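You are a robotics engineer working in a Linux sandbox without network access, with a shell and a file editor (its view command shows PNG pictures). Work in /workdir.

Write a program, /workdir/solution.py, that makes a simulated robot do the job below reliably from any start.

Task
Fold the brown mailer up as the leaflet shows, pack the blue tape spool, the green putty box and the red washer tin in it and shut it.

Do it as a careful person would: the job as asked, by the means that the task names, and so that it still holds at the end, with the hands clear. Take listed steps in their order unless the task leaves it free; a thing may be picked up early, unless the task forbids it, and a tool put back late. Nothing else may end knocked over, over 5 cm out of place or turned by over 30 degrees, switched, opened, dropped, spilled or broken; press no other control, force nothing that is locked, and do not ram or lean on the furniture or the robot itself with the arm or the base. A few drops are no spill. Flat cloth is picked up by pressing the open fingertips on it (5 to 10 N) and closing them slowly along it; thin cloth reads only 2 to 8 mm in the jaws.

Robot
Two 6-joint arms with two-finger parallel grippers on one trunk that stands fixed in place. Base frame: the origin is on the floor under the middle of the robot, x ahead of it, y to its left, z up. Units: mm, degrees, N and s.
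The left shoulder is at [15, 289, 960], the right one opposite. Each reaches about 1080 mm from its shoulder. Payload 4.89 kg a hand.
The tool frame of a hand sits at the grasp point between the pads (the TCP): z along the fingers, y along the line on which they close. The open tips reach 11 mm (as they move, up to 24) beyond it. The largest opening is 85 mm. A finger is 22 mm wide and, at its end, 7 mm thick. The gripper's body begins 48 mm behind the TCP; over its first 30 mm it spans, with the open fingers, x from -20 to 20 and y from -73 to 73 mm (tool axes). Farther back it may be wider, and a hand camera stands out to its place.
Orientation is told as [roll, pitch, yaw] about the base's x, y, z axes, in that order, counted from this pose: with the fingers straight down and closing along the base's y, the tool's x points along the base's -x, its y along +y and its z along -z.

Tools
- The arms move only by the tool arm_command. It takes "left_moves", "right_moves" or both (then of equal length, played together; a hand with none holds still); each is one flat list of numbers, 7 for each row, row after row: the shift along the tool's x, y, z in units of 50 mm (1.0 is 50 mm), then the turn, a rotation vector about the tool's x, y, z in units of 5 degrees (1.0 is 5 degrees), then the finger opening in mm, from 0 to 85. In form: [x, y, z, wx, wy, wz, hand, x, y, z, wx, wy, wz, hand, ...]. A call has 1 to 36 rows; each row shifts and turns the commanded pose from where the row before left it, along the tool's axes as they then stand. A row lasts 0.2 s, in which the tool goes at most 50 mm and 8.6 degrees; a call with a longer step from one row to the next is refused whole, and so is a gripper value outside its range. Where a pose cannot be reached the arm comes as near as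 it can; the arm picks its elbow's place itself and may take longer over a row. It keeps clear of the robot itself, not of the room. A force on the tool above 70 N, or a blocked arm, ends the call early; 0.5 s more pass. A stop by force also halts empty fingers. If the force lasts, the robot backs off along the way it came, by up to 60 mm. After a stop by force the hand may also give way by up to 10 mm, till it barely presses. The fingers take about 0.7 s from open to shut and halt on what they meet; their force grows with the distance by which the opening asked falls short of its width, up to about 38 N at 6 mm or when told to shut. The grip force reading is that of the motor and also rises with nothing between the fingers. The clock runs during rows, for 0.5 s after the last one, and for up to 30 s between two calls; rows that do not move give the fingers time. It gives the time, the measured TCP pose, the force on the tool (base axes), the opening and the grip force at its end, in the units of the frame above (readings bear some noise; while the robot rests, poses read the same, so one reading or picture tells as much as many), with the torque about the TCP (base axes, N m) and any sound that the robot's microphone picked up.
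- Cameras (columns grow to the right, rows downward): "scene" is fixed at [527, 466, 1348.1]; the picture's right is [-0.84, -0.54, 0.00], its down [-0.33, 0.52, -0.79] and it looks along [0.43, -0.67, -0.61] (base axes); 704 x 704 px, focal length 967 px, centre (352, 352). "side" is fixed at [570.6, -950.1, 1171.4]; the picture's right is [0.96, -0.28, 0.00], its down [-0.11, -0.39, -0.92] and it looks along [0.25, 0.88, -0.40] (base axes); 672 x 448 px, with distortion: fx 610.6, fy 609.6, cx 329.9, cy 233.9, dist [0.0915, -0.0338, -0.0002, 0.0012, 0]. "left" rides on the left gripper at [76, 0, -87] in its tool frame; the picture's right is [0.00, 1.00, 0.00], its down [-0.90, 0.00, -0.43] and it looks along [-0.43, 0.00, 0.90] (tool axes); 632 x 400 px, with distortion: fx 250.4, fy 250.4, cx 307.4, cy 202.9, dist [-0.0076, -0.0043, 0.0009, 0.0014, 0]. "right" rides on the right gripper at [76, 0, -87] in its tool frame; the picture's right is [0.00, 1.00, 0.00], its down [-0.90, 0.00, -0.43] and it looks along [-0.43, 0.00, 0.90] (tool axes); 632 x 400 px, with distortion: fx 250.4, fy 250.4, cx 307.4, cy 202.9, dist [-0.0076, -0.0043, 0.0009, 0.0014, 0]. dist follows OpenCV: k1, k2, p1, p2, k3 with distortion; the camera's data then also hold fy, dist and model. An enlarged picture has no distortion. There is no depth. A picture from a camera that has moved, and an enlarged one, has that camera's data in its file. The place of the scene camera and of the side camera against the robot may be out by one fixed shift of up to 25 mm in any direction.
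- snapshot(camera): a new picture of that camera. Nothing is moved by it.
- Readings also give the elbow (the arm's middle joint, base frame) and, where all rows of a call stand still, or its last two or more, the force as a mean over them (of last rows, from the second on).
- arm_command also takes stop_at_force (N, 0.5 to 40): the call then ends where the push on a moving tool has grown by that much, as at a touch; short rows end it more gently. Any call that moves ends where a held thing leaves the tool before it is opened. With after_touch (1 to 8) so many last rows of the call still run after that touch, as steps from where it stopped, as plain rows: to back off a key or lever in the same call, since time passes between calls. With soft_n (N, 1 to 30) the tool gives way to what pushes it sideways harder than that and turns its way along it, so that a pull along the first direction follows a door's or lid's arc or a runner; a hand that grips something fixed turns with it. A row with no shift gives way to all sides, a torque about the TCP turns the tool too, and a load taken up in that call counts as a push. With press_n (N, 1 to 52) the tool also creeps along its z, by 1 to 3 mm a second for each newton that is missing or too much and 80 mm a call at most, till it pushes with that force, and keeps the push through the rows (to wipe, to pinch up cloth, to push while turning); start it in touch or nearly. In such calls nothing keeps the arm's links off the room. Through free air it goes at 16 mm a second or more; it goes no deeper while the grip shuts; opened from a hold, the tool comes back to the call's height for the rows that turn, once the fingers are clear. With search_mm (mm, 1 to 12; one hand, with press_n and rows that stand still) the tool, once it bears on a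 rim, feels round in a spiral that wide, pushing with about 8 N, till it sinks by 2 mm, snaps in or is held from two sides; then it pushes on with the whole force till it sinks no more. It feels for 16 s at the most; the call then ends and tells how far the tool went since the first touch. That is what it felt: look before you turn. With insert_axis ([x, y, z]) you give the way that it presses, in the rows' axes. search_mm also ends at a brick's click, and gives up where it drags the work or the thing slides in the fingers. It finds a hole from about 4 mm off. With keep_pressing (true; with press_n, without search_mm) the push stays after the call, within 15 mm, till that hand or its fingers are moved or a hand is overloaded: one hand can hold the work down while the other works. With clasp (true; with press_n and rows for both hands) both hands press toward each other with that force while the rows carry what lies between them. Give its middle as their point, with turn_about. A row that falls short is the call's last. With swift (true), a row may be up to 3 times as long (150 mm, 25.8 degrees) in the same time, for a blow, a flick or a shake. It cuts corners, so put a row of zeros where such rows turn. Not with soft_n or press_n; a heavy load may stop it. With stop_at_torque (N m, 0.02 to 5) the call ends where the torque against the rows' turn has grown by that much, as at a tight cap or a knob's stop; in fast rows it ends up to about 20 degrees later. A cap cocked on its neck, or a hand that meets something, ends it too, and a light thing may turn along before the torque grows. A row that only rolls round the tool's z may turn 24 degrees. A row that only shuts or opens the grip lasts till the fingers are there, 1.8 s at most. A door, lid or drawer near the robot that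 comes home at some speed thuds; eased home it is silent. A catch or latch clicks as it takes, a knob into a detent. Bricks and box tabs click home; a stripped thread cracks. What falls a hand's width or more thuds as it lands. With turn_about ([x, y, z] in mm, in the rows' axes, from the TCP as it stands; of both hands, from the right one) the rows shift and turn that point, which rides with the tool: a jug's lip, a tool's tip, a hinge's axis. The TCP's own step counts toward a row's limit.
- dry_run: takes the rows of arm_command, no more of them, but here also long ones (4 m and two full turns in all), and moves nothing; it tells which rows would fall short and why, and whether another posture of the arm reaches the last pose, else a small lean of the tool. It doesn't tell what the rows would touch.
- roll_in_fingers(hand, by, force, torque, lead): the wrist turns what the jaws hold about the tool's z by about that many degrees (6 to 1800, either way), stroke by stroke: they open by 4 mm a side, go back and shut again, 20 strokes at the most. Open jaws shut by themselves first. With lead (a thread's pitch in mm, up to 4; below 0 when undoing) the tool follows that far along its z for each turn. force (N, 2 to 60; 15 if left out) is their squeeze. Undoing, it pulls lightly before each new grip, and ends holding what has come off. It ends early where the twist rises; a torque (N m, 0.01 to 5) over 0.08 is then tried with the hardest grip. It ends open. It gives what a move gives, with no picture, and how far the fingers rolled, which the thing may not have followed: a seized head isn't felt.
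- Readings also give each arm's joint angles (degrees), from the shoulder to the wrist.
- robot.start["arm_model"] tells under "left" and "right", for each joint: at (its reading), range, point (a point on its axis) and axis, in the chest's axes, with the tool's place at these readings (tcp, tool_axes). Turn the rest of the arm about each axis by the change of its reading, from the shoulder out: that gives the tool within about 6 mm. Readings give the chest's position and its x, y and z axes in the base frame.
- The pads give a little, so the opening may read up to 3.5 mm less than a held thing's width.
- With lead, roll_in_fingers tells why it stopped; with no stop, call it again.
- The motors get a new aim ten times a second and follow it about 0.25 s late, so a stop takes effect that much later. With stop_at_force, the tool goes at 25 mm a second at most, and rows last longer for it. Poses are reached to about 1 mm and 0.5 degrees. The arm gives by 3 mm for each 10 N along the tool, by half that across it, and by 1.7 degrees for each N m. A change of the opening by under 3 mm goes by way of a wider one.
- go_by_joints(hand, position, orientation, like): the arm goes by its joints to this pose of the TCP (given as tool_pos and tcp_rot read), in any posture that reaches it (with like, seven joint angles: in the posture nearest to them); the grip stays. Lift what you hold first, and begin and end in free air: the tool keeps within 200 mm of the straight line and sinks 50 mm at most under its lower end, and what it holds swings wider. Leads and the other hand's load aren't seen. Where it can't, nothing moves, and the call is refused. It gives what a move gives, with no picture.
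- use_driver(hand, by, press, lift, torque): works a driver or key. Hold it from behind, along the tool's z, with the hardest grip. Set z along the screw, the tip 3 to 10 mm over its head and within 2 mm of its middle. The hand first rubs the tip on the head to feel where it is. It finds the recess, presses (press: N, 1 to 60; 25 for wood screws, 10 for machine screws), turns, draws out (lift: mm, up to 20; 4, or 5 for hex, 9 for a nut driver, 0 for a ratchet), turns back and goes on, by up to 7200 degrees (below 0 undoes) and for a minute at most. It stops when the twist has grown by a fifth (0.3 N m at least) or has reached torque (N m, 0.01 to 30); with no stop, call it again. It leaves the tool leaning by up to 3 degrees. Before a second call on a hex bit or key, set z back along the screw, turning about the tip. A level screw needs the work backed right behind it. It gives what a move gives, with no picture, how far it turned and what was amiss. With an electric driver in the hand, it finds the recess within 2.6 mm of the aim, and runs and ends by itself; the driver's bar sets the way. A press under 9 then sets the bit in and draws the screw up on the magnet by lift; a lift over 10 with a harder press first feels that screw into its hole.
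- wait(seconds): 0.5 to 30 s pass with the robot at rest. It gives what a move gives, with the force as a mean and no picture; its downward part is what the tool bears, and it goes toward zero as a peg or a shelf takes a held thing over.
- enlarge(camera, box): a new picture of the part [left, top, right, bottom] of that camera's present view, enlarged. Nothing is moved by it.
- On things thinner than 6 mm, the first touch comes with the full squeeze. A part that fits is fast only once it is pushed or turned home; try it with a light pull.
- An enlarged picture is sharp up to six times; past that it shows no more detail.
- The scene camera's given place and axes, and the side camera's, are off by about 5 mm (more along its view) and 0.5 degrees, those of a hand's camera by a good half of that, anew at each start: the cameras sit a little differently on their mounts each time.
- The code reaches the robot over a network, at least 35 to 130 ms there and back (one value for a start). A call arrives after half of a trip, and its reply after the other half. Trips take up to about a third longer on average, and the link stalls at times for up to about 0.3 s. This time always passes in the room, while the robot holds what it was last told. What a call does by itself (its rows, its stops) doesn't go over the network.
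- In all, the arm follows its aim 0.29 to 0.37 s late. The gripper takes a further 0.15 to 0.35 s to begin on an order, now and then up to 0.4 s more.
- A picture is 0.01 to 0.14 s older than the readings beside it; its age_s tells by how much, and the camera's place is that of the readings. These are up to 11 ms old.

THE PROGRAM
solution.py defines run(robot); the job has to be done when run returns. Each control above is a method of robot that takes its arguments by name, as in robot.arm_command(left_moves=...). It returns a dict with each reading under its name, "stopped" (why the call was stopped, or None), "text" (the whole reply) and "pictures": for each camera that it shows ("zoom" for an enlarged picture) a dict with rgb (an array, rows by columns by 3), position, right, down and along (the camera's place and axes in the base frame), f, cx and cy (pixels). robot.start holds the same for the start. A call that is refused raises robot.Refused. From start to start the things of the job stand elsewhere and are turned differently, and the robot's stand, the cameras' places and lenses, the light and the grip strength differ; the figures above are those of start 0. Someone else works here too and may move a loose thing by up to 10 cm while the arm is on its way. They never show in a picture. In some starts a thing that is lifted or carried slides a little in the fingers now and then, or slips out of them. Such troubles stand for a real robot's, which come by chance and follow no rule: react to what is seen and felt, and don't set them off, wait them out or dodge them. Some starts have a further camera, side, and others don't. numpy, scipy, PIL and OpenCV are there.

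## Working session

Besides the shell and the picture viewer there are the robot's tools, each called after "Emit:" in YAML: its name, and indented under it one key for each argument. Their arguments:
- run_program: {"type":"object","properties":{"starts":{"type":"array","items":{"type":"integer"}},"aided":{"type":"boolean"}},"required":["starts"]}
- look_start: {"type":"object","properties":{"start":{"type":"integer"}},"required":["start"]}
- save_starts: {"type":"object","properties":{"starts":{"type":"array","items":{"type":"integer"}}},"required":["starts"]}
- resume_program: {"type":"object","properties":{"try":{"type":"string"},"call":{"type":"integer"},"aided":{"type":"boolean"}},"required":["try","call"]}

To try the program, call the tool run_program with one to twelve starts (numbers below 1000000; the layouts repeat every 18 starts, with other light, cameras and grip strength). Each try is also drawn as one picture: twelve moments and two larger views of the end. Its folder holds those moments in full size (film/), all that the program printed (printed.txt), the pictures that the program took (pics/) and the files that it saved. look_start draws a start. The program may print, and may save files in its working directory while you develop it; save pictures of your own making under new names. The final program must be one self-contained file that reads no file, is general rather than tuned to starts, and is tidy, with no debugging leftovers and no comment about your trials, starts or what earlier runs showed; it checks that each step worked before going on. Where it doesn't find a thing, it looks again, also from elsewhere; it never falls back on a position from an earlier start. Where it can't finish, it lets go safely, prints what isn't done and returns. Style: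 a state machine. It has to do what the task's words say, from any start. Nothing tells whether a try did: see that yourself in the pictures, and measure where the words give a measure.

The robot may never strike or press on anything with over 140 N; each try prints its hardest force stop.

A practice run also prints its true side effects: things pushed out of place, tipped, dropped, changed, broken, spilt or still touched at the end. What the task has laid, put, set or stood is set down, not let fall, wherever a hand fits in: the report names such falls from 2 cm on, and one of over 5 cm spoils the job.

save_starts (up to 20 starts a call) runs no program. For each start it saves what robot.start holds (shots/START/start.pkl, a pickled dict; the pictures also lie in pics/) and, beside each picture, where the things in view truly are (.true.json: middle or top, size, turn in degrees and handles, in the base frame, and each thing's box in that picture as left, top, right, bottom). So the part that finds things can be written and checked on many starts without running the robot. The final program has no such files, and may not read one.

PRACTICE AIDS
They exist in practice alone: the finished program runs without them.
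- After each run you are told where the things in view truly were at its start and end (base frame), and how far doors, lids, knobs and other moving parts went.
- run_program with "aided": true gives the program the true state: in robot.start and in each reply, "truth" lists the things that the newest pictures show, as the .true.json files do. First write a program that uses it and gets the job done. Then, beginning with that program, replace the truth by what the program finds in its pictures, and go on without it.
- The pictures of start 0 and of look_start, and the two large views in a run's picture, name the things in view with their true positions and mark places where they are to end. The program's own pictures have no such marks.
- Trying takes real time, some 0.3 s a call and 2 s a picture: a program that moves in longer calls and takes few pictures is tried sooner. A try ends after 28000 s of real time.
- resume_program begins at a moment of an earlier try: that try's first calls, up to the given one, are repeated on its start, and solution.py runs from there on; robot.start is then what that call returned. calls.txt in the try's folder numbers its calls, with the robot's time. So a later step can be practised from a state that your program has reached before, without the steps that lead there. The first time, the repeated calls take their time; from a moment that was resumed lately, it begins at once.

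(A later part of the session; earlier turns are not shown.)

```bash
cd /workdir; wc -l src/*; cat src/1_geometry.py; cat dev/s.sh
```

```text
  182 src/1_geometry.py
  227 src/2_vision.py
   99 src/3_arms.py
  148 src/4_poses.py
  672 src/5_job.py
 1328 total
"""Fold the brown mailer, pack the spool, the putty and the tin in it, and shut it.

Units are mm, degrees and N. The mailer's own frame lies on the table under the middle of
its floor: x runs toward the lid, y to the left, z up. A side is +1 (left) or -1 (right).
"""
import re
from collections import Counter, namedtuple

import cv2
import numpy as np
from scipy.ndimage import map_coordinates
from scipy.optimize import brentq, least_squares
from scipy.spatial.transform import Rotation

LEFT, RIGHT = 1, -1
HAND = {LEFT: "left", RIGHT: "right"}


class Trouble(Exception):
    """A step did not go as it should."""


# ---------------------------------------------------------------- geometry

X, Y, Z = np.eye(3)
DOWN = np.diag([-1.0, 1.0, -1.0])


def vec(*values):
    return np.array(values, float)


def unit(v):
    return v / np.linalg.norm(v)


def cos(angle):
    return np.cos(np.radians(angle))


def sin(angle):
    return np.sin(np.radians(angle))


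def wrap(angle, period=360):
    return (angle + period / 2) % period - period / 2


def bearing(v):
    return np.degrees(np.arctan2(v[1], v[0]))


def turn(axis, angle):
    return cv2.Rodrigues(np.radians(angle) * axis)[0]


def axes(z, x):
    """Tool axes with the fingers along z and the camera as near toward x as can be."""
    z = unit(z)
    x = unit(x - z * (x @ z))
    return np.c_[x, np.cross(z, x), z]


def sweep(start, end, step=7.5):
    return np.linspace(start, end, int(abs(end - start) / step) + 2)


class Pose(namedtuple("Pose", "p R w")):
    """Place and axes of a tool, and the opening of its jaws."""

    def back(self, distance):
        return self._replace(p=self.p - distance * self.R[:, 2])

    def shift(self, x=0, y=0, z=0):
        return self._replace(p=self.p + vec(x, y, z))

    def jaws(self, opening):
        return self._replace(w=opening)


class Frame(namedtuple("Frame", "p R")):
    """A rigid motion; frame * frame and frame * pose compose."""

    def __mul__(self, other):
        return other._replace(p=self.point(other.p), R=self.R @ other.R)

    def point(self, points):
        return points @ self.R.T + self.p

    def local(self, points):
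        return (points - self.p) @ self.R


def hinged(pivot, axis, angle):
    R = turn(axis, angle)
    return Frame(pivot - R @ pivot, R)


def tip_length(opening):
    """How far the fingertips stand beyond the tool's origin."""
    return 24.2 - 60 * (1 - np.sqrt(1 - ((opening / 2 - 5) / 60) ** 2))


def tips_at(point, R, opening=0):
    return Pose(point - tip_length(opening) * R[:, 2], R, opening)


# ---------------------------------------------------------------- the mailer's shape

THICKNESS = 3
Panel = namedtuple("Panel", "parent pivot axis corners")


def strip(x0, x1, y0, y1):
    return [(x0, y0), (x1, y0), (x1, y1), (x0, y1)]


def make_panels():
    """The blank's panels as they lie flat; side panels are keyed (name, side)."""
    flap = [(216.3, 77.5), (250, 77.5), (262, 72), (268, 60)]
    ear = [(57.5, 90), (109.5, 90), (108.5, 116), (94, 140), (60, 140), (57.5, 137)]
    wing = [(114, 82.4), (115, 92), (125, 108), (140, 122), (158, 131), (194, 131), (210, 82.4)]
    inner = [(-51.3, 158.3), (51.3, 158.3), (48, 214), (37, 217), (-37, 217), (-48, 214)]
    panels = {
        "floor": Panel(None, None, None, strip(-54, 54, -93.4, 93.4)),
        "front": Panel("floor", -54 * X, Y, strip(-111.5, -54, -90, 90)),
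        "back": Panel("floor", 54 * X, -Y, strip(54, 111.3, -90, 90)),
        "lid": Panel("back", 111.3 * X, -Y, strip(111.3, 216.3, -82.4, 82.4)),
        "flap": Panel("lid", 216.3 * X, -Y, flap + [(x, -y) for x, y in flap[::-1]]),
    }
    for side in HAND:
        for name, parent, crease, corners in (
                ("front ear", "front", 90, [(-x, y) for x, y in ear]),
                ("back ear", "back", 90, ear),
                ("outer", "floor", 93.4, strip(-55, 55, 93.4, 151.4)),
                ("rim", ("outer", side), 151.4, strip(-51.3, 51.3, 151.4, 158.3)),
                ("inner", ("rim", side), 158.3, inner),
                ("wing", "lid", 82.4, wing)):
            panels[name, side] = Panel(parent, side * crease * Y, side * X,
                                       [(x, side * y) for x, y in corners])
    return panels


def outline_samples(corners, spacing=6):
    """Points along a panel's outline on both of its faces, and the outline's direction."""
    points, directions = [], []
    for a, b in zip(corners, corners[1:] + corners[:1]):
        a, b = vec(*a, 0), vec(*b, 0)
        for share in np.linspace(0, 1, int(np.linalg.norm(b - a) / spacing) + 2)[:-1]:
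            points.append(a + share * (b - a))
            directions.append(unit(b - a))
    return np.array([np.array(points) + face * THICKNESS / 2 * Z for face in (-1, 1)]), np.array(directions)


PANELS = make_panels()
SAMPLES = {name: outline_samples(panel.corners) for name, panel in PANELS.items()}
PANEL_ENDS = np.cumsum([len(directions) for _, directions in SAMPLES.values()])[:-1]


def mailer_frame(model):
    return Frame(vec(model["x"], model["y"], model["table"]), turn(Z, model["yaw"]))


def mailer_outline(model):
    """All outline points (face, point, xyz) and their directions, folded as the model says."""
    frames = {"floor": mailer_frame(model) * Frame(THICKNESS / 2 * Z, np.eye(3))}
    for name, panel in PANELS.items():
        if panel.parent:
            frames[name] = frames[panel.parent] * hinged(panel.pivot, panel.axis, model[name])
    points = [frames[name].point(SAMPLES[name][0]) for name in PANELS]
    directions = [SAMPLES[name][1] @ frames[name].R.T for name in PANELS]
    return np.concatenate(points, axis=1), np.concatenate(directions)


def flat_model(table):
    """What is known of the scene: the mailer's place, its fold angles, the cameras' mounting errors."""
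    model = {"x": 0.0, "y": 0.0, "yaw": 0.0, "table": table}
    model.update({name: 0.0 for name in PANELS})
    model.update({("mount", side, i): 0.0 for side in HAND for i in range(6)})
    return model


#!/bin/bash
# summary of a run's log
grep -E "^(==| fit|TROUBLE|Trace|[A-Za-z]*Error)|!" $1/log.txt | sed -E 's/stopped in row ([0-9]+) \([a-z ]*\): the force on the tool changed.*/touch/; s/ (lbe|lfe|rbe|rfe)(8[89]|9[01])//g' | cut -c1-${2:-150}
```

```bash
cd /workdir; cat src/2_vision.py
```

```text
# ---------------------------------------------------------------- vision

class View:
    """A picture of a hand camera, with its colours measured against the bare table's."""

    def __init__(self, picture, side, model, white=None):
        self.side = side
        self.position = np.array(picture["position"], float)
        self.axes = np.array([picture[axis] for axis in ("right", "down", "along")], float).T
        self.focal = vec(picture["f"], picture.get("fy", picture["f"]))
        self.centre = vec(picture["cx"], picture["cy"]) - 0.5
        self.dist = np.array(picture.get("dist", np.zeros(5)), float)
        rgb = cv2.GaussianBlur(picture["rgb"].astype(np.float32), (0, 0), 0.7) + 6
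        self.light = rgb.max(axis=2)
        self.white = self.table_colour(np.log(rgb), model) if white is None else white
        red, green, blue = np.moveaxis(np.log(rgb) - self.white, 2, 0)
        self.warmth = (red - blue) / 0.44
        self.brown = np.clip(self.warmth, 0, 1) * (red - green < 0.55)
        self.vote = (2 * self.brown - 1) * (self.light > 60)
        self.tint = {"red": red - np.maximum(green, blue),
                     "green": green - np.maximum(red, blue),
                     "blue": blue - np.maximum(red, green)}

    def table_colour(self, logs, model):
        """The commonest of the cool colours in the middle of the work top."""
        spots = ground_grid((660, 1000), (-400, 250), 6, model["table"])
        colours = np.stack([self.sample(logs[..., i], self.project(spots, model)) for i in range(3)], -1)
        colours = colours[colours.max(axis=-1) > np.log(70)]
        warmth = colours[:, 0] - colours[:, 2]
        return np.median(colours[abs(warmth - np.percentile(warmth, 25)) < 0.06], axis=0)

    def frame(self, model):
        error = vec(*(model["mount", self.side, i] for i in range(6)))
        return Frame(self.position, self.axes) * Frame(error[:3], turn(error[3:], 1))

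    def project(self, points, model):
        local = self.frame(model).local(points)
        x, y = np.moveaxis(np.clip(local[..., :2] / np.maximum(local[..., 2:], 1), -1.8, 1.8), -1, 0)
        k1, k2, p1, p2, k3 = self.dist
        r = x * x + y * y
        gain = 1 + r * (k1 + r * (k2 + r * k3))
        bent = [x * gain + 2 * p1 * x * y + p2 * (r + 2 * x * x),
                y * gain + 2 * p2 * x * y + p1 * (r + 2 * y * y)]
        return np.stack(bent, -1) * self.focal + self.centre

    def ground(self, pixel, height, model):
        """Roughly where the ray through a pixel comes down to a height."""
        frame = self.frame(model)
        ray = frame.R @ vec(*(pixel - self.centre) / self.focal, 1)
        return frame.p + ray * (height - frame.p[2]) / min(ray[2], -1e-3)

    @staticmethod
    def sample(image, pixels):
        return map_coordinates(image, [pixels[..., 1], pixels[..., 0]], order=1)

    def silhouette(self, pixels):
        mask = np.zeros(self.light.shape, np.uint8)
        for panel in np.split(pixels, PANEL_ENDS, axis=1):
            cv2.fillConvexPoly(mask, cv2.convexHull(np.int32(panel.reshape(-1, 2) * 16)), 1, shift=4)
        return mask

    def edge_matches(self, model, reach):
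        """For the points on the mailer's silhouette: face, index, normal, and where the brown really ends."""
        points, directions = mailer_outline(model)
        pixels = self.project(points, model)
        mask = self.silhouette(pixels).astype(np.float32)
        normals = (self.project(points[0] + directions, model) - pixels[0]) @ vec((0, 1), (-1, 0))
        normals /= np.linalg.norm(normals, axis=1, keepdims=True) + 1e-9
        normals *= np.where(self.sample(mask, pixels.mean(axis=0) + 3 * normals) < 0.5, 1, -1)[:, None]
        face = np.argmax((pixels * normals).sum(axis=2), axis=0)
        start = pixels[face, np.arange(len(face))]
        steps = np.arange(-reach - 2, reach + 2.1, 0.5)
        probes = start[:, None] + steps[:, None] * normals[:, None]
        seen = (self.sample(self.light, probes) > 1).all(axis=1)
        clean = ((self.sample(mask, probes) > 0.5) == (steps < 0))[:, abs(steps) > 1.2].all(axis=1)
        index = np.flatnonzero(seen & clean)
        brown = self.sample(self.brown, probes[index])
        last = np.clip(np.argmax(np.cumsum(brown - 0.5, axis=1), axis=1), 4, len(steps) - 6)
        window = probes[index[:, None], last[:, None] + np.arange(-4, 6)]
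        warmth, light = self.sample(self.warmth, window), self.sample(self.light, window)
        inside, outside = warmth[:, :2].mean(axis=1), warmth[:, -2:].mean(axis=1)
        good = (inside > 0.7) & (inside < 1.8) & (outside < 0.4) & (light[:, -1] > 0.45 * light[:, 0])
        share = np.clip((warmth - outside[:, None]) / np.maximum(inside - outside, 0.1)[:, None], 0, 1)
        found = window[:, 0] + (0.5 * share.sum(axis=1) - 0.25)[:, None] * normals[index]
        return face[index][good], index[good], normals[index][good], found[good], len(index)


def ground_grid(x_range, y_range, spacing, height):
    x, y = np.meshgrid(np.arange(*x_range, spacing), np.arange(*y_range, spacing))
    return np.stack([x, y, np.full(x.shape, height)], -1).astype(float)


def search_blank(views, model, spacing=5):
    """The best place and turn for the flat blank anywhere in the views."""
    grid = ground_grid((300, 1300), (-800, 600), spacing, model["table"] + THICKNESS)
    votes = np.mean([view.sample(view.vote, view.project(grid, model)) for view in views], axis=0)
    half = 310 // spacing
    results = []
    for yaw in range(-180, 180, 5):
        shape = np.zeros((2 * half + 1, 2 * half + 1), np.float32)
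        for panel in PANELS.values():
            corners = np.array(panel.corners) @ turn(Z, yaw)[:2, :2].T / spacing + half
            cv2.fillPoly(shape, [np.int32(corners * 16)], 1, shift=4)
        template = 2 * shape - cv2.dilate(shape, np.ones((11, 11)))
        scores = cv2.filter2D(votes.astype(np.float32), -1, template, borderType=cv2.BORDER_CONSTANT)
        _, score, _, (column, row) = cv2.minMaxLoc(scores)
        results.append((score, yaw, *grid[row, column, :2]))
    _, yaw, x, y = max(results)
    return {**model, "x": x, "y": y, "yaw": yaw}


def rough_fit(views, model, spread):
    """Varies one value after the other so that the silhouette covers the most brown."""
    def score(trial):
        points = mailer_outline(trial)[0]
        covered = sum((view.vote * view.silhouette(view.project(points, trial))).sum() for view in views)
        return covered - 20 * sum(((trial[key] - model[key]) / spread[key]) ** 2 for key in spread)

    best = model
    for width in (2, 1, 0.5):
        for key in spread:
            trials = [{**best, key: best[key] + k * width * spread[key]} for k in np.linspace(-1, 1, 7)]
            best = max(trials, key=score)
    return best


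def fine_fit(views, prior, model, spread):
    """Draws the silhouette onto the edges of the brown; gives the model and the share of edge that agrees."""
    keys = list(spread)
    sigma = vec(*spread.values())
    for reach in (8, 6, 4, 3, 3):
        matches = [view.edge_matches(model, reach) for view in views]

        def misses(trial):
            points = mailer_outline(trial)[0]
            return np.concatenate([((found - view.project(points[face, index], trial)) * normals).sum(axis=1)
                                   for view, (face, index, normals, found, _) in zip(views, matches)])

        miss = misses(model)
        slopes = np.array([(miss - misses({**model, key: model[key] + 0.05})) / 0.05 for key in keys]).T * sigma
        gone = vec(*(model[key] - prior[key] for key in keys)) / sigma
        step = np.zeros(len(keys))
        for _ in range(6):
            weighted = slopes.T / (1 + ((miss - slopes @ step) / (reach / 4)) ** 2) ** 2 / 4
            step = np.linalg.solve(weighted @ slopes + np.eye(len(keys)), weighted @ miss - gone)
        model = {**model, **{key: model[key] + change for key, change in zip(keys, step * sigma)}}
    return model, np.sum(abs(miss - slopes @ step) < 1.5) / max(sum(match[-1] for match in matches), 50)


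def fit_mailer(views, model, spread):
    return fine_fit(views, model, rough_fit(views, model, spread), spread)


Thing = namedtuple("Thing", "name colour tint tint_on_card pale_rim size slot")
Sighting = namedtuple("Sighting", "misfit p yaw size")

THINGS = (Thing("blue tape spool", "blue", 0.25, 0.08, True, (52, 52, 16), (21, 17)),
          Thing("green putty box", "green", 0.18, 0.05, False, (85, 30, 18), (3, -28)),
          Thing("red washer tin", "red", 0.5, 0.5, False, (46, 46, 16), (-17, 0)))
BOX_CELLS = ground_grid((-50, 52), (-84, 85), 1, 19)
KEPT_CLEAR = (BOX_CELLS[..., 0] < -45) | (abs(BOX_CELLS[..., 1]) > 79)
RING = np.array([(cos(a), sin(a)) for a in range(0, 360, 15)])


def resting_shapes(thing):
    """The ways a thing can show: how unusual that is, its size as it lies, and points that span its colour."""
    length, width, height = thing.size
    if length == width:
        flat = np.array([(*rim * width / 2, z) for z in (-height / 2, height / 2) for rim in RING])
    else:
        flat = np.array([(x, y, z) for z in (-height, height) for x in (-length, length) for y in (-width, width)]) / 2
    shapes = [(0, thing.size, flat), (0.3, (length, height, width), flat[:, [0, 2, 1]])]
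    if thing.pale_rim:
        shapes.append((0, thing.size, flat[flat[:, 2] > 0]))
    return shapes


def sightings(view, thing, model):
    """Patches of the thing's colour that have its size and shape, the best first."""
    mask = np.uint8((view.tint[thing.colour] > thing.tint) & (view.light > 30))
    mask = cv2.morphologyEx(mask, cv2.MORPH_CLOSE, np.ones((3, 3)))
    found = []
    for contour in cv2.findContours(mask, cv2.RETR_EXTERNAL, cv2.CHAIN_APPROX_NONE)[0]:
        pixels = contour[:, 0].astype(float)
        guess = view.ground(pixels.mean(axis=0), model["table"] + 10, model)
        scale = np.linalg.norm(guess - view.position) / view.focal[0]
        if not (30 < np.ptp(pixels, axis=0).max() * scale < 140 and scale < 3):
            continue
        extent = (pixels @ RING.T).max(axis=0) + 0.3
        for oddness, size, shape in resting_shapes(thing):
            def misses(values):
                place = Frame(vec(*values[:2], model["table"] + size[2] / 2), turn(Z, values[2]))
                miss = (view.project(place.point(shape), model) @ RING.T).max(axis=0) - extent
                return (miss - np.clip(miss.mean(), -0.8, 0.8)) * scale

            best = min((least_squares(misses, [*guess[:2], yaw], max_nfev=15) for yaw in (5, 65, 125)),
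                       key=lambda result: result.cost)
            misfit = np.sqrt(np.mean(best.fun ** 2)) / (1.5 + scale) + oddness
            if misfit < 1:
                found.append(Sighting(misfit, vec(*best.x[:2], model["table"]), best.x[2], size))
    return sorted(found, key=lambda sighting: sighting.misfit)


def contents(view, model):
    """For each thing that shows in the open box, which of the box's cells it covers."""
    pixels = view.project(mailer_frame(model).point(BOX_CELLS), model)
    found = {}
    for thing in THINGS:
        mask = np.uint8(view.sample(view.tint[thing.colour], pixels) > thing.tint_on_card)
        mask = cv2.morphologyEx(mask, cv2.MORPH_OPEN, np.ones((3, 3)))
        if mask.sum() > 150:
            found[thing.name] = cv2.fillConvexPoly(mask, cv2.convexHull(cv2.findNonZero(mask)), 1) > 0
    return found


def union(masks):
    return np.any([np.zeros_like(KEPT_CLEAR), *masks.values()], axis=0)


def footprint(size, x, y, margin=2):
    """The box's cells that a thing would cover at a spot."""
    along, across, _ = np.moveaxis(abs(BOX_CELLS - (x, y, 0)), 2, 0)
    if size[0] == size[1]:
        return np.hypot(along, across) < size[0] / 2 + margin
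    return (along < size[0] / 2 + margin) & (across < size[1] / 2 + margin)
```

```bash
cd /workdir; cat src/3_arms.py src/4_poses.py
```

```text
# ---------------------------------------------------------------- the arms

def between(a, b, share):
    twist = Rotation.from_matrix(a.R.T @ b.R).as_rotvec(degrees=True)
    return Pose(a.p + share * (b.p - a.p), a.R @ turn(twist, share), a.w + share * (b.w - a.w))


def row(a, b):
    twist = Rotation.from_matrix(a.R.T @ b.R).as_rotvec(degrees=True)
    return [*(a.R.T @ (b.p - a.p) / 50), *(twist / 5), np.clip(b.w, 0, 85)]


def row_arguments(chains):
    return {HAND[side] + "_moves": [float(x) for a, b in zip(chain, chain[1:]) for x in row(a, b)]
            for side, chain in chains.items()}


class Arms:
    """Leads the hands through poses given in the base frame."""

    def __init__(self, robot):
        self.robot = robot
        self.reply = robot.start
        self.clicks = 0
        self.aim = {side: self.measured(side) for side in HAND}

    def reading(self, side, name):
        return np.array(self.reply[f"{HAND[side]}_{name}"], float)

    def width(self, side):
        return float(self.reading(side, "width"))

    def measured(self, side):
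        R = Rotation.from_euler("xyz", self.reading(side, "tcp_rot"), degrees=True).as_matrix() @ DOWN
        return Pose(self.reading(side, "tool_pos"), R, self.width(side))

    def settle(self, side):
        """Counts further moves from where the free hand really is."""
        self.aim[side] = self.aim[side]._replace(p=self.measured(side).p)

    def note(self, reply):
        self.reply = reply
        self.clicks += sum(line.count("click") for line in reply["text"].splitlines() if "heard" in line)

    def wait(self, seconds):
        self.note(self.robot.wait(seconds=seconds))

    def reaches(self, side, poses):
        return "short by" not in self.robot.dry_run(**row_arguments({side: [self.aim[side], *poses]}))["text"]

    def steps(self, ways, step):
        """Cuts the ways of one or both hands into rows that keep time with each other."""
        now = {side: self.aim[side] for side in ways}
        rows = []
        for i in range(max(map(len, ways.values()))):
            goal = {side: way[min(i, len(way) - 1)] for side, way in ways.items()}
            legs = [np.array(row(now[side], goal[side])) for side in ways]
            count = int(max(max(np.linalg.norm(leg[:3]) * 50 / step, np.linalg.norm(leg[3:6]) * 5 / 8) for leg in legs)) + 1
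            rows += [{side: between(now[side], goal[side], (k + 1) / count) for side in ways} for k in range(count)]
            now = goal
        return rows

    def move(self, ways, step=40, touch=None, exact=True):
        """Runs the ways {side: poses}. With touch (N) it ends at a contact and tells whether there was one."""
        rows = self.steps(ways, step)
        options = {"stop_at_force": touch} if touch else {}
        while rows:
            chains = {side: [self.aim[side]] + [poses[side] for poses in rows[:36]] for side in ways}
            self.note(self.robot.arm_command(**row_arguments(chains), **options))
            why = self.reply["stopped"]
            if why:
                number = re.search(r"row (\d+)", why)
                last = min(int(number.group(1)) if number else 36, len(rows), 36)
                for side, chain in chains.items():
                    self.stopped_in(side, chain[last - 1], chain[last], "row's line" in why)
                if "left the tool" in why:
                    rows = self.steps({side: [poses[side] for poses in rows[last - 1:]] for side in ways}, 49)
                    continue
                if touch and "force" in why:
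                    return True
                raise Trouble(f"an arm was stopped: {why}")
            self.aim.update({side: chain[-1] for side, chain in chains.items()})
            if "short by" in self.reply["text"]:
                for side in ways:
                    if np.linalg.norm(row(self.aim[side], self.measured(side))[:6]) > 0.25:
                        self.aim[side] = self.measured(side).jaws(self.aim[side].w)
                if exact:
                    raise Trouble("a pose is out of reach")
            rows = rows[36:]
        return False

    def stopped_in(self, side, start, end, on_line):
        here = self.measured(side).jaws(end.w)
        way = end.p - start.p
        if on_line and np.linalg.norm(way) > 1e-6:
            here = end._replace(p=start.p + way * (way @ (here.p - start.p)) / (way @ way))
        self.aim[side] = here


# ---------------------------------------------------------------- hand poses in the mailer's frame

CAMERA = vec(76, 0, -87)
LID_HINGE = vec(56, 0, 58.8)
LID_LENGTH = 105
OVERHANG = 29
UPRIGHT = 89.5
LEAN = 18
HAND_BALLS = [((0, -50, -80), 28), ((0, 50, -80), 28), ((82, 0, -100), 24), ((0, 0, -120), 56), ((0, 0, -240), 75)]
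BOX_BLOCKS = [(vec(-60, -97, 0), vec(60, 97, 62)), (vec(50, -133, 60), vec(68, 133, 218))]


def looking(eye, yaw=0, pitch=10):
    R = turn(Z, yaw) @ turn(Y, pitch) @ DOWN
    return Pose(eye - R @ CAMERA, R, 85)


def lookout(side):
    return looking(vec(-70, side * 215, 340))


def rolled(side, roll):
    """Fingers down, the wrist leaning out to its own side."""
    return turn(X, -side * roll) @ DOWN


def leaning(lean, yaw=0):
    """Fingers down, the wrist leaning back toward the robot."""
    return turn(Z, yaw) @ turn(Y, -lean) @ DOWN


def front_hold(side, angle, radius=50, offset=45, lean=25):
    """Pinches the front wall from its free edge, at a radius from its crease."""
    flat = Pose(vec(-54 - radius, side * offset, 1.5), axes(vec(cos(lean), -side * sin(lean), 0), side * Y), 0)
    return hinged(vec(-54, 0, 1.5), Y, angle) * flat


def floor_hold(radius=9):
    """Pinches the front wall so deep that the left fingertips reach the floor panel."""
    return front_hold(LEFT, 0, radius, 35, 0)


def way_to_floor_hold():
    """Takes the front wall between wide jaws while the wrist is still high, where the trunk leaves it room."""
    return [Pose(vec(x, 35, z), turn(Y, pitch) @ floor_hold().R, 85) for x, z, pitch in (
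        (-125, 150, 90), (-112, 55, 48), (-106, 1.5, 42), (-73, 1.5, 36), (-72, 1.5, 0))]


def tipped(share):
    """Raises the blank's far right corner while its near left corner stays on the table."""
    pivot = vec(-OVERHANG, 217, 0)
    return hinged(pivot, X, -12 * share) * hinged(pivot, Y, -8 * share)


def back_push(angle):
    """The right fingertips behind the back wall and lid when these stand at an angle."""
    def at(*values):
        return np.interp(angle, [0, 45, 90, 130, 155, 180], values)

    heading = at(0, 5, 35, 45, 45, 45)
    R = turn(Y, -np.clip(angle, 0, 90)) @ axes(vec(-sin(heading), cos(heading), at(0, 0.15, 0.15, 0.05, 0, 0)), Z)
    behind = vec(54 + at(140, 125, 85, 50, 44, 44), -at(80, 80, 80, 50, 30, 30), 1.5 - at(13, 13, 13, 13, 9, 6.5))
    return tips_at(hinged(vec(54, 0, 1.5), -Y, angle).point(behind), R)


def tab_push(side, end, crease, roll, angle):
    """Fingertips behind an ear or a wing that turns about an upright crease; end is -1 at the front."""
    gap = np.interp(angle, [0, 60, 90, 120, 150], [13, 14, 9, 13, 13])
    return tips_at(crease + turn(Z, side * end * angle) @ vec(end * gap, side * 35, 0), rolled(side, roll))


def wall_tip(side, y, z, roll, opening=0):
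    """The tip of the inner finger at a point of the box's middle cross-section."""
    R = rolled(side, roll)
    return tips_at(vec(0, side * y, z) + side * opening / 2 * R[:, 1], R, opening)


def outer_push(side, angle):
    radius = np.interp(angle, [45, 90], [105, 95])
    return wall_tip(side, 93.4 + radius * cos(angle) + 9 * sin(angle), 1.5 + radius * sin(angle) - 9 * cos(angle),
                    np.interp(angle, [15, 90], [50, 30]))


def inner_push(side, angle):
    return wall_tip(side, 92 - 38 * sin(angle) + 9 * cos(angle), 59.5 + 38 * cos(angle) + np.interp(angle, [0, 70], [0, 4]),
                    np.interp(angle, [60, 120], [30, 15]), 46)


def inner_squeeze(side):
    """Closes the inner wall against the outer one, rising a little so that its tabs clear the floor."""
    return [wall_tip(side, *values) for values in (
        (58, 32, 8, 40), (62, 24, 0, 36), (68, 18, 0, 30), (72, 16, 0, 26),
        (77, 17, 0, 21), (81, 19, 0, 16), (85, 20, 0, 11), (87, 20, 0, 6))]


def inner_seat(side):
    """Bears down on the pinched wall and opens on the way, which draws the tabs into their slots."""
    return [wall_tip(side, y, z, 0, opening) for y, z, opening in (
        (87, 16, 6), (87, 13, 6), (87, 13, 6), (87, 13, 6), (85, 12, 10), (83, 11, 14), (81, 10, 18), (81, 10, 18))]


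def wall_hold(side):
    return tips_at(vec(0, side * 90, 25), DOWN)


def corner_hold(side):
    """Pinches a finished side wall from the front, out of the lid's way."""
    return tips_at(vec(-17, side * 90, 44), leaning(40))


def grip_at(foot, size, yaw, spare):
    """Open jaws round a thing that stands on the point foot, the fingertips clear of the ground."""
    tips = foot + turn(Z, yaw) @ vec(2, 0, size[2] - 9)
    return tips_at(tips, leaning(LEAN, yaw), size[1]).jaws(size[1] + spare)


def pad_corner_at(point, lean, yaw):
    """Shut fingers whose lowest corner is just beyond a point."""
    R = leaning(lean, yaw)
    return tips_at(point + turn(Z, yaw) @ (3 * X) - 11 * R[:, 0], R)


def flap_hold(side, angle, offset=15, lean=25):
    crease = LID_HINGE + LID_LENGTH * Z
    upright = Pose(crease + vec(0, side * offset, 36), axes(vec(0, -side * sin(lean), -cos(lean)), side * Y), 0)
    return hinged(crease, -Y, angle) * upright


def on_lid(lid, distance):
    """A point on the lid's outer face, at a distance from the flap's crease."""
    return hinged(LID_HINGE, -Y, lid).point(LID_HINGE + vec(1.5, -20, LID_LENGTH - distance))


def lid_push(lid, distance, tilt, opening):
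    """The right hand with its far finger on the lid and its near finger out over the flap."""
    across = vec(cos(tilt), 0, sin(tilt))
    return tips_at(on_lid(lid, distance) - across * opening / 2, axes(vec(sin(tilt), 0, -cos(tilt)), -Y), opening)


def lid_and_flap(lid, flap, opening):
    """The right hand astride the flap's crease, one fingertip on the lid and one on the flap."""
    crease = LID_HINGE + LID_LENGTH * vec(-sin(lid), -20 / LID_LENGTH, cos(lid))
    on_flap = crease + turn(Y, -lid - flap) @ vec(1.5, 0, 35)
    distance = brentq(lambda d: np.linalg.norm(on_lid(lid, d) - on_flap) - opening, 5, 90)
    span = on_lid(lid, distance) - on_flap
    return lid_push(lid, distance, np.degrees(np.arctan2(span[2], span[0])), opening)
```

```bash
cd /workdir; sed -n 1,345p src/5_job.py
```

```text
# ---------------------------------------------------------------- the job

ARM_BASE = {side: vec(60, side * 420, 0) for side in HAND}
USUAL_TABLE = 720
PLACE = {"x": 3, "y": 3, "yaw": 1.5}
FAR_PLACE = {"x": 45, "y": 45, "yaw": 10}
DRAG_SPOTS = [vec(x, side * y, THICKNESS) for x, y in ((25, 160), (170, 50), (-55, 30)) for side in HAND]
FOLLOWING = 0.68
VISITS = {"survey": 8, "place_blank": 25, "pack": 30, "make_room": 12, "draw_in": 12, "pick": 16, "put_in": 9,
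          "recover": 8}


class Job:
    """Each state method does one step, checks it and names the next state."""

    def __init__(self, robot):
        self.robot = robot
        self.arms = Arms(robot)
        self.model = flat_model(USUAL_TABLE)
        self.white = {}
        self.edge = None
        self.places = {}
        self.packed = {}
        self.waiting = []
        self.nudged = None
        self.nudges = Counter()
        self.put_back_once = set()
        self.carrier = None
        self.trail = []
        self.holder = None
        self.failed = None

    # ---- moving and looking

    @property
    def frame(self):
        return mailer_frame(self.model)

    def move(self, ways, **options):
        """Like Arms.move, with poses in the mailer's frame."""
        return self.arms.move({side: [self.frame * pose for pose in way] for side, way in ways.items()}, **options)

    def go(self, side, *poses, **options):
        return self.move({side: poses}, **options)

    def view(self, side):
        picture = self.robot.snapshot(camera=HAND[side])["pictures"][HAND[side]]
        view = View(picture, side, self.model, self.white.get(side))
        self.white[side] = view.white
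        return view

    def look_from(self, poses):
        """Takes a picture from each of the poses {side: pose}, given in the base frame."""
        self.arms.move({side: [pose] for side, pose in poses.items()}, exact=False)
        for side in poses:
            if np.linalg.norm(self.arms.aim[side].p - self.arms.measured(side).p) > 2.5:
                self.arms.settle(side)
        return [self.view(side) for side in poses]

    def refit(self, views, spread, least):
        """Fits the mailer near where it was and, if that is in doubt, farther off; tells whether the fit is good."""
        model, agreement = fit_mailer(views, self.model, spread)
        if agreement < 0.55:
            wide = fit_mailer(views, self.model, {**spread, **FAR_PLACE})
            if wide[1] > agreement + 0.05:
                model, agreement = wide
        if agreement >= least:
            self.model = model
        return agreement >= least

    def inspect(self, *sides, angles=()):
        """Finds the mailer anew from the lookouts, along with the fold angles that are in doubt."""
        spread = {**PLACE, **dict(angles)}
        views = self.look_from({side: self.frame * lookout(side) for side in sides})
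        if self.refit(views, spread, 0.33):
            return
        views += self.look_from({side: self.frame * lookout(side).shift(-50, side * 50, 30) for side in sides})
        if not self.refit(views, spread, 0.2):
            raise Trouble("the mailer is not seen where it should be")

    def parked(self, side):
        return looking(vec(470, self.model["y"] + side * 420, self.model["table"] + 370))

    def pinch(self, side, pose, opening=30, distance=70):
        if distance:
            self.go(side, pose.back(distance).jaws(opening))
            self.arms.settle(side)
        self.go(side, pose.jaws(opening), pose, pose)
        if not 1 < self.arms.width(side) < 14:
            raise Trouble("the card is not between the fingers")

    def release(self, side, opening=30, distance=70):
        pose = self.arms.aim[side].jaws(opening)
        self.arms.move({side: [pose, pose, pose, pose.back(distance)]})

    def press(self, poses, force, above=60, below=15):
        """Lowers fingertips until they bear on something near the poses {side: pose}; tells how much higher that was."""
        self.arms.move({side: [pose.shift(z=above), pose.shift(z=above), pose.shift(z=10)] for side, pose in poses.items()})
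        heights = []
        for side, pose in poses.items():
            if not self.arms.move({side: [pose.shift(z=-below)]}, step=3, touch=3):
                raise Trouble("the fingertips met nothing")
            heights.append(self.arms.measured(side).p[2] - pose.p[2])
        self.arms.move({side: [self.arms.aim[side].shift(z=-0.3 * force)] for side in poses})
        return min(heights)

    def let_go(self):
        """Sets down what is carried, lets go of the card and takes both hands up."""
        for side in HAND:
            self.arms.settle(side)
        if self.carrier:
            self.put_back()
        self.holder = None
        for side in HAND:
            pose = self.arms.aim[side].jaws(np.clip(self.arms.width(side) + 10, 24, 85))
            way = [pose] * 3 + [pose.back(90)]
            if pose.R[2, 2] > -0.3 and pose.R[0, 2] > 0.7:
                way = [pose] + [self.frame * step for step in way_to_floor_hold()[::-1]]
            if pose.p[2] < self.model["table"] + 235:
                self.arms.move({side: way}, exact=False)
                self.arms.move({side: [self.arms.aim[side].shift(z=60)]}, exact=False)

    def recover(self):
        """Lets go, sees how the mailer stands now and takes up the step that failed."""
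        self.let_go()
        if self.failed in ("take_floor", "back_wall", "front_wall"):
            self.model["front"] = 0
            self.inspect(LEFT, RIGHT, angles={"front": 20, "back": 35, "lid": 3})
            if self.model["back"] > 78 and self.model["front"] > 30:
                return "slide_back"
            return "place_blank"
        if self.failed in ("slide_back", "right_ears", "left_ears", "left_wall"):
            self.model["front"] = 65
            self.inspect(LEFT, RIGHT, angles={"front": 15, "back": 5, "lid": 2})
        if self.failed in ("pick", "put_in", "make_room", "draw_in"):
            return "pack"
        return "survey" if self.failed == "calibrate" else self.failed

    def give_up(self, state):
        try:
            self.let_go()
        except (Trouble, self.robot.Refused) as trouble:
            print(f"The hands could not be taken clear: {trouble}")
        packed = ", ".join(self.packed) or "nothing"
        print(f"Not done: the step '{state}' and all after it, so the mailer is not shut. Packed: {packed}.")

    # ---- finding the blank and bringing it to the table's edge

    def survey(self):
        views = []
        for x, y in ((700, 0), (640, -90), (760, 90)):
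            height = self.model["table"] + 400
            views += self.look_from({LEFT: looking(vec(x - 20, y + 130, height), pitch=16),
                                     RIGHT: looking(vec(x + 20, y - 260, height), pitch=16)})
            self.model = search_blank(views, self.model)
            if self.refit(views, {"x": 8, "y": 8, "yaw": 3}, 0.2):
                self.note_things(views)
                return "feel_edge" if self.edge is None else "place_blank"
        raise Trouble("the flat mailer is not to be seen")

    def note_things(self, views):
        for thing in THINGS:
            found = [sighting for view in views for sighting in sightings(view, thing, self.model)]
            if found:
                self.places[thing.name] = min(found, key=lambda sighting: sighting.misfit)

    def feel_edge(self):
        """Touches the table's front edge with a fingertip, beside the blank."""
        for distance in (230, 330):
            start = tips_at(vec(self.model["x"] - distance, self.model["y"] + 300, self.model["table"] - 14), DOWN)
            self.arms.move({LEFT: [start.shift(z=150), start.shift(z=35)]})
            if not self.arms.move({LEFT: [start]}, step=4, touch=4):
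                break
        else:
            raise Trouble("the table reaches too far toward the robot")
        if not self.arms.move({LEFT: [start.shift(x=distance)]}, step=2.5, touch=4):
            raise Trouble("the table's edge is not felt")
        self.edge = self.arms.measured(LEFT).p[0] + 11
        here = self.arms.aim[LEFT]
        self.arms.move({LEFT: [here.shift(x=-25), here.shift(x=-25, z=200)]})
        return "place_blank"

    def place_blank(self):
        """Slides and turns the blank, under a fingertip of each hand, a stretch toward the table's edge."""
        yaw, start = wrap(self.model["yaw"]), self.frame.p
        goal = vec(self.edge + (OVERHANG if abs(yaw) < 35 else 90), -205 + 0.55 * (self.edge - 515), start[2])
        shift = goal - start
        if abs(shift[0]) < 4 and abs(shift[1]) < 12 and abs(yaw) < 2:
            return "calibrate" if self.model["back"] < 10 else "take_floor"
        share = min(1 / FOLLOWING, 140 / (np.linalg.norm(shift) + 3.5 * abs(yaw)))

        def track(spot, twist):
            points = [Frame(start + part * shift, turn(Z, yaw + part * twist)).point(spot) for part in np.linspace(0, share, 4)]
            return [tips_at(np.maximum(point, (self.edge + 15, -np.inf, 0)), DOWN) for point in points]

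        spots = {}
        for side in sorted(HAND, key=lambda side: -side * start[1]):
            usable = [spot for spot in DRAG_SPOTS if self.frame.point(spot)[0] > self.edge + 25
                      and (spot[0] < 54 or self.model["back"] < 10)
                      and all(np.linalg.norm(spot - other) > 200 for other in spots.values())
                      and all(np.linalg.norm((pose.p - ARM_BASE[side])[:2]) < 905 for pose in track(spot, -yaw))]
            if usable:
                spots[side] = max(usable, key=lambda spot: side * self.frame.point(spot)[1])
        if not spots:
            raise Trouble("the blank is out of reach")
        twist = -yaw * (len(spots) - 1)
        ways = {side: track(spot, 1.2 * twist) for side, spot in spots.items()}
        self.model["table"] += self.press({side: way[0] for side, way in ways.items()}, 8)
        self.arms.move({side: [pose.shift(z=self.arms.aim[side].p[2] - pose.p[2]) for pose in way]
                        for side, way in ways.items()}, step=8)
        self.arms.move({side: [self.arms.aim[side].shift(z=60)] for side in ways})
        x, y, _ = start + FOLLOWING * share * shift
        self.model.update(x=x, y=y, yaw=yaw + FOLLOWING * share * twist)
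        views = self.look_from({side: lookout(side).shift(*self.frame.p) for side in HAND})
        return "place_blank" if self.refit(views, {"x": 15, "y": 15, "yaw": 6}, 0.25) else "survey"

    def calibrate(self):
        """Sees the blank from several sides, which shows how the cameras sit on the hands."""
        views = []
        for side in HAND:
            self.arms.move({-side: [self.parked(-side)]}, exact=False)
            for yaw, height in ((-55, 320), (0, 250), (55, 320), (0, 350)):
                views += self.look_from({side: self.frame * looking(vec(10, side * 80, height), yaw)})
        self.note_things(views)
        mounts = {("mount", side, i): 3 if i < 3 else 0.3 for side in HAND for i in range(6)}
        model, _ = fit_mailer(views, self.model, {"x": 8, "y": 8, "yaw": 3})
        self.model, agreement = fine_fit(views, model, model, {"x": 8, "y": 8, "yaw": 3, **mounts})
        if agreement < 0.35:
            return "survey"
        self.move({side: [lookout(side)] for side in HAND})
        return "take_floor" if self.overhangs() else "place_blank"

    def overhangs(self):
        return abs(self.model["x"] - self.edge - OVERHANG) < 7 and abs(wrap(self.model["yaw"])) < 3

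    # ---- folding

    def take_floor(self):
        """The left hand pinches the overhanging front wall and, beyond its crease, the floor."""
        self.go(LEFT, *way_to_floor_hold(), *[floor_hold(18).jaws(30)] * 3)
        self.arms.settle(LEFT)
        self.go(LEFT, floor_hold().jaws(30), touch=4)
        self.pinch(LEFT, floor_hold(), distance=0)
        pinched = self.frame.p
        self.inspect(RIGHT)
        if np.linalg.norm(self.frame.p - pinched) > 8:
            raise Trouble("the blank has been moved")
        self.model.update(x=pinched[0], y=pinched[1])
        return "back_wall"

    def back_wall(self):
        """The right hand gets under the lid and pushes the back wall far over, so that it stays upright."""
        self.move({LEFT: [tipped(1) * floor_hold()]}, step=10)
        self.go(RIGHT, *[tipped(1) * pose for pose in (
            back_push(45).shift(y=-170), back_push(-8).shift(y=-90), back_push(-8))])
        for start, end in ((-8, 30), (30, 60), (60, 90), (90, 165)):
            angles = sweep(start, end, 5)
            tilts = [tipped(np.interp(angle, [30, 90], [1, 0])) for angle in angles]
            self.move({LEFT: [tilt * floor_hold() for tilt in tilts],
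                       RIGHT: [tilt * back_push(angle) for tilt, angle in zip(tilts, angles)]})
            if self.arms.width(LEFT) > 7.5:
                raise Trouble("the floor has twisted out of the left hand's pinch")
        self.arms.wait(10)
        self.go(RIGHT, *map(back_push, sweep(165, 70, 10)), back_push(70).shift(y=-140))
        self.model.update({("back ear", side): -20 for side in HAND}, back=88, x=self.edge + 34, yaw=0)
        self.go(LEFT, floor_hold())
        self.inspect(RIGHT, angles={"back": 8, "lid": 4, "flap": 3})
        if not 78 < self.model["back"] < 100:
            raise Trouble("the back wall does not stand")
        return "front_wall"

    def hand_over(self, side):
        if self.holder:
            self.release(self.holder, 24)
        self.holder = side

    def hold_front(self, side):
        """Has this hand hold the front wall upright, taking it over from the other hand if that has it."""
        if self.holder == side:
            return
        if not self.holder:
            self.go(side, front_hold(side, 90, 140).jaws(24))
        self.pinch(side, front_hold(side, self.model["front"]), 24, 80)
        self.go(side, front_hold(side, UPRIGHT))
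        self.model["front"] = UPRIGHT
        self.hand_over(side)

    def front_wall(self):
        """The left hand shifts its pinch to the front wall's edge and raises it."""
        self.release(LEFT, 24, 0)
        self.pinch(LEFT, front_hold(LEFT, 0), 24, 0)
        self.go(LEFT, *[front_hold(LEFT, angle) for angle in sweep(0, UPRIGHT)])
        self.holder = LEFT
        self.model["front"] = UPRIGHT
        return "slide_back"

    def slide_back(self):
        """Slides the mailer onto the table by its front wall, and keeps hold."""
        self.hold_front(LEFT)
        self.model.update(x=max(690, self.edge + 80), y=-165, yaw=0)
        self.go(LEFT, front_hold(LEFT, UPRIGHT), step=10)
        return "right_ears"

    def fold_tab(self, side, end, crease, roll, farthest, seconds):
        def push(angle):
            return tab_push(side, end, crease, roll, angle)

        behind = push(0).shift(x=end * 22)
        self.go(side, behind.back(120), behind, *map(push, sweep(0, farthest)), push(farthest), push(farthest))
        self.arms.wait(seconds)
        self.go(side, *map(push, sweep(farthest, 60, 15)), push(60).back(80))

    def fold_ears(self, side):
        self.hold_front(-side)
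        self.inspect(side, angles={"back": 4, "lid": 2})
        self.fold_tab(side, -1, vec(-54, side * 90, 20), 25, 152, 5)
        self.fold_tab(side, 1, vec(54, side * 90, 15), 45, 156, 5)
        ears = [("front ear", side), ("back ear", side)]
        self.model.update(dict.fromkeys(ears, 88))
        self.inspect(side, angles={"back": 3, "lid": 2, **dict.fromkeys(ears, 12)})
        if min(self.model[ear] for ear in ears) < 65:
            raise Trouble("an ear still sticks out")

    def right_ears(self):
        self.fold_ears(RIGHT)
        return "left_ears"

    def left_ears(self):
        self.fold_ears(LEFT)
        return "left_wall"

    def roll_wall(self, side, hold):
        """Raises a side wall, rolls its inner half over the ears and presses the tabs home."""
        self.go(side, wall_tip(side, 250, 100, 50), wall_tip(side, 250, 16, 50))
        self.go(-side, *[hinged(-side * 93.4 * Y, X, side * angle) * hold for angle in (3, 6, 9, 11)])
        self.go(side, wall_tip(side, 195, 16, 50))
        self.move({-side: [hold], side: [wall_tip(side, 197, 20, 50)]}, step=8)
        self.go(side, *[outer_push(side, angle) for angle in sweep(15, 90)])
        self.go(side, *[inner_push(side, angle) for angle in (0, 0, 0, *sweep(0, 120))])
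        clicks = self.arms.clicks
        for depth in (53, 51, 49):
            for pose in inner_squeeze(side):
                self.go(side, pose, step=5)
            self.arms.wait(1)
            self.go(side, *inner_seat(side))
```

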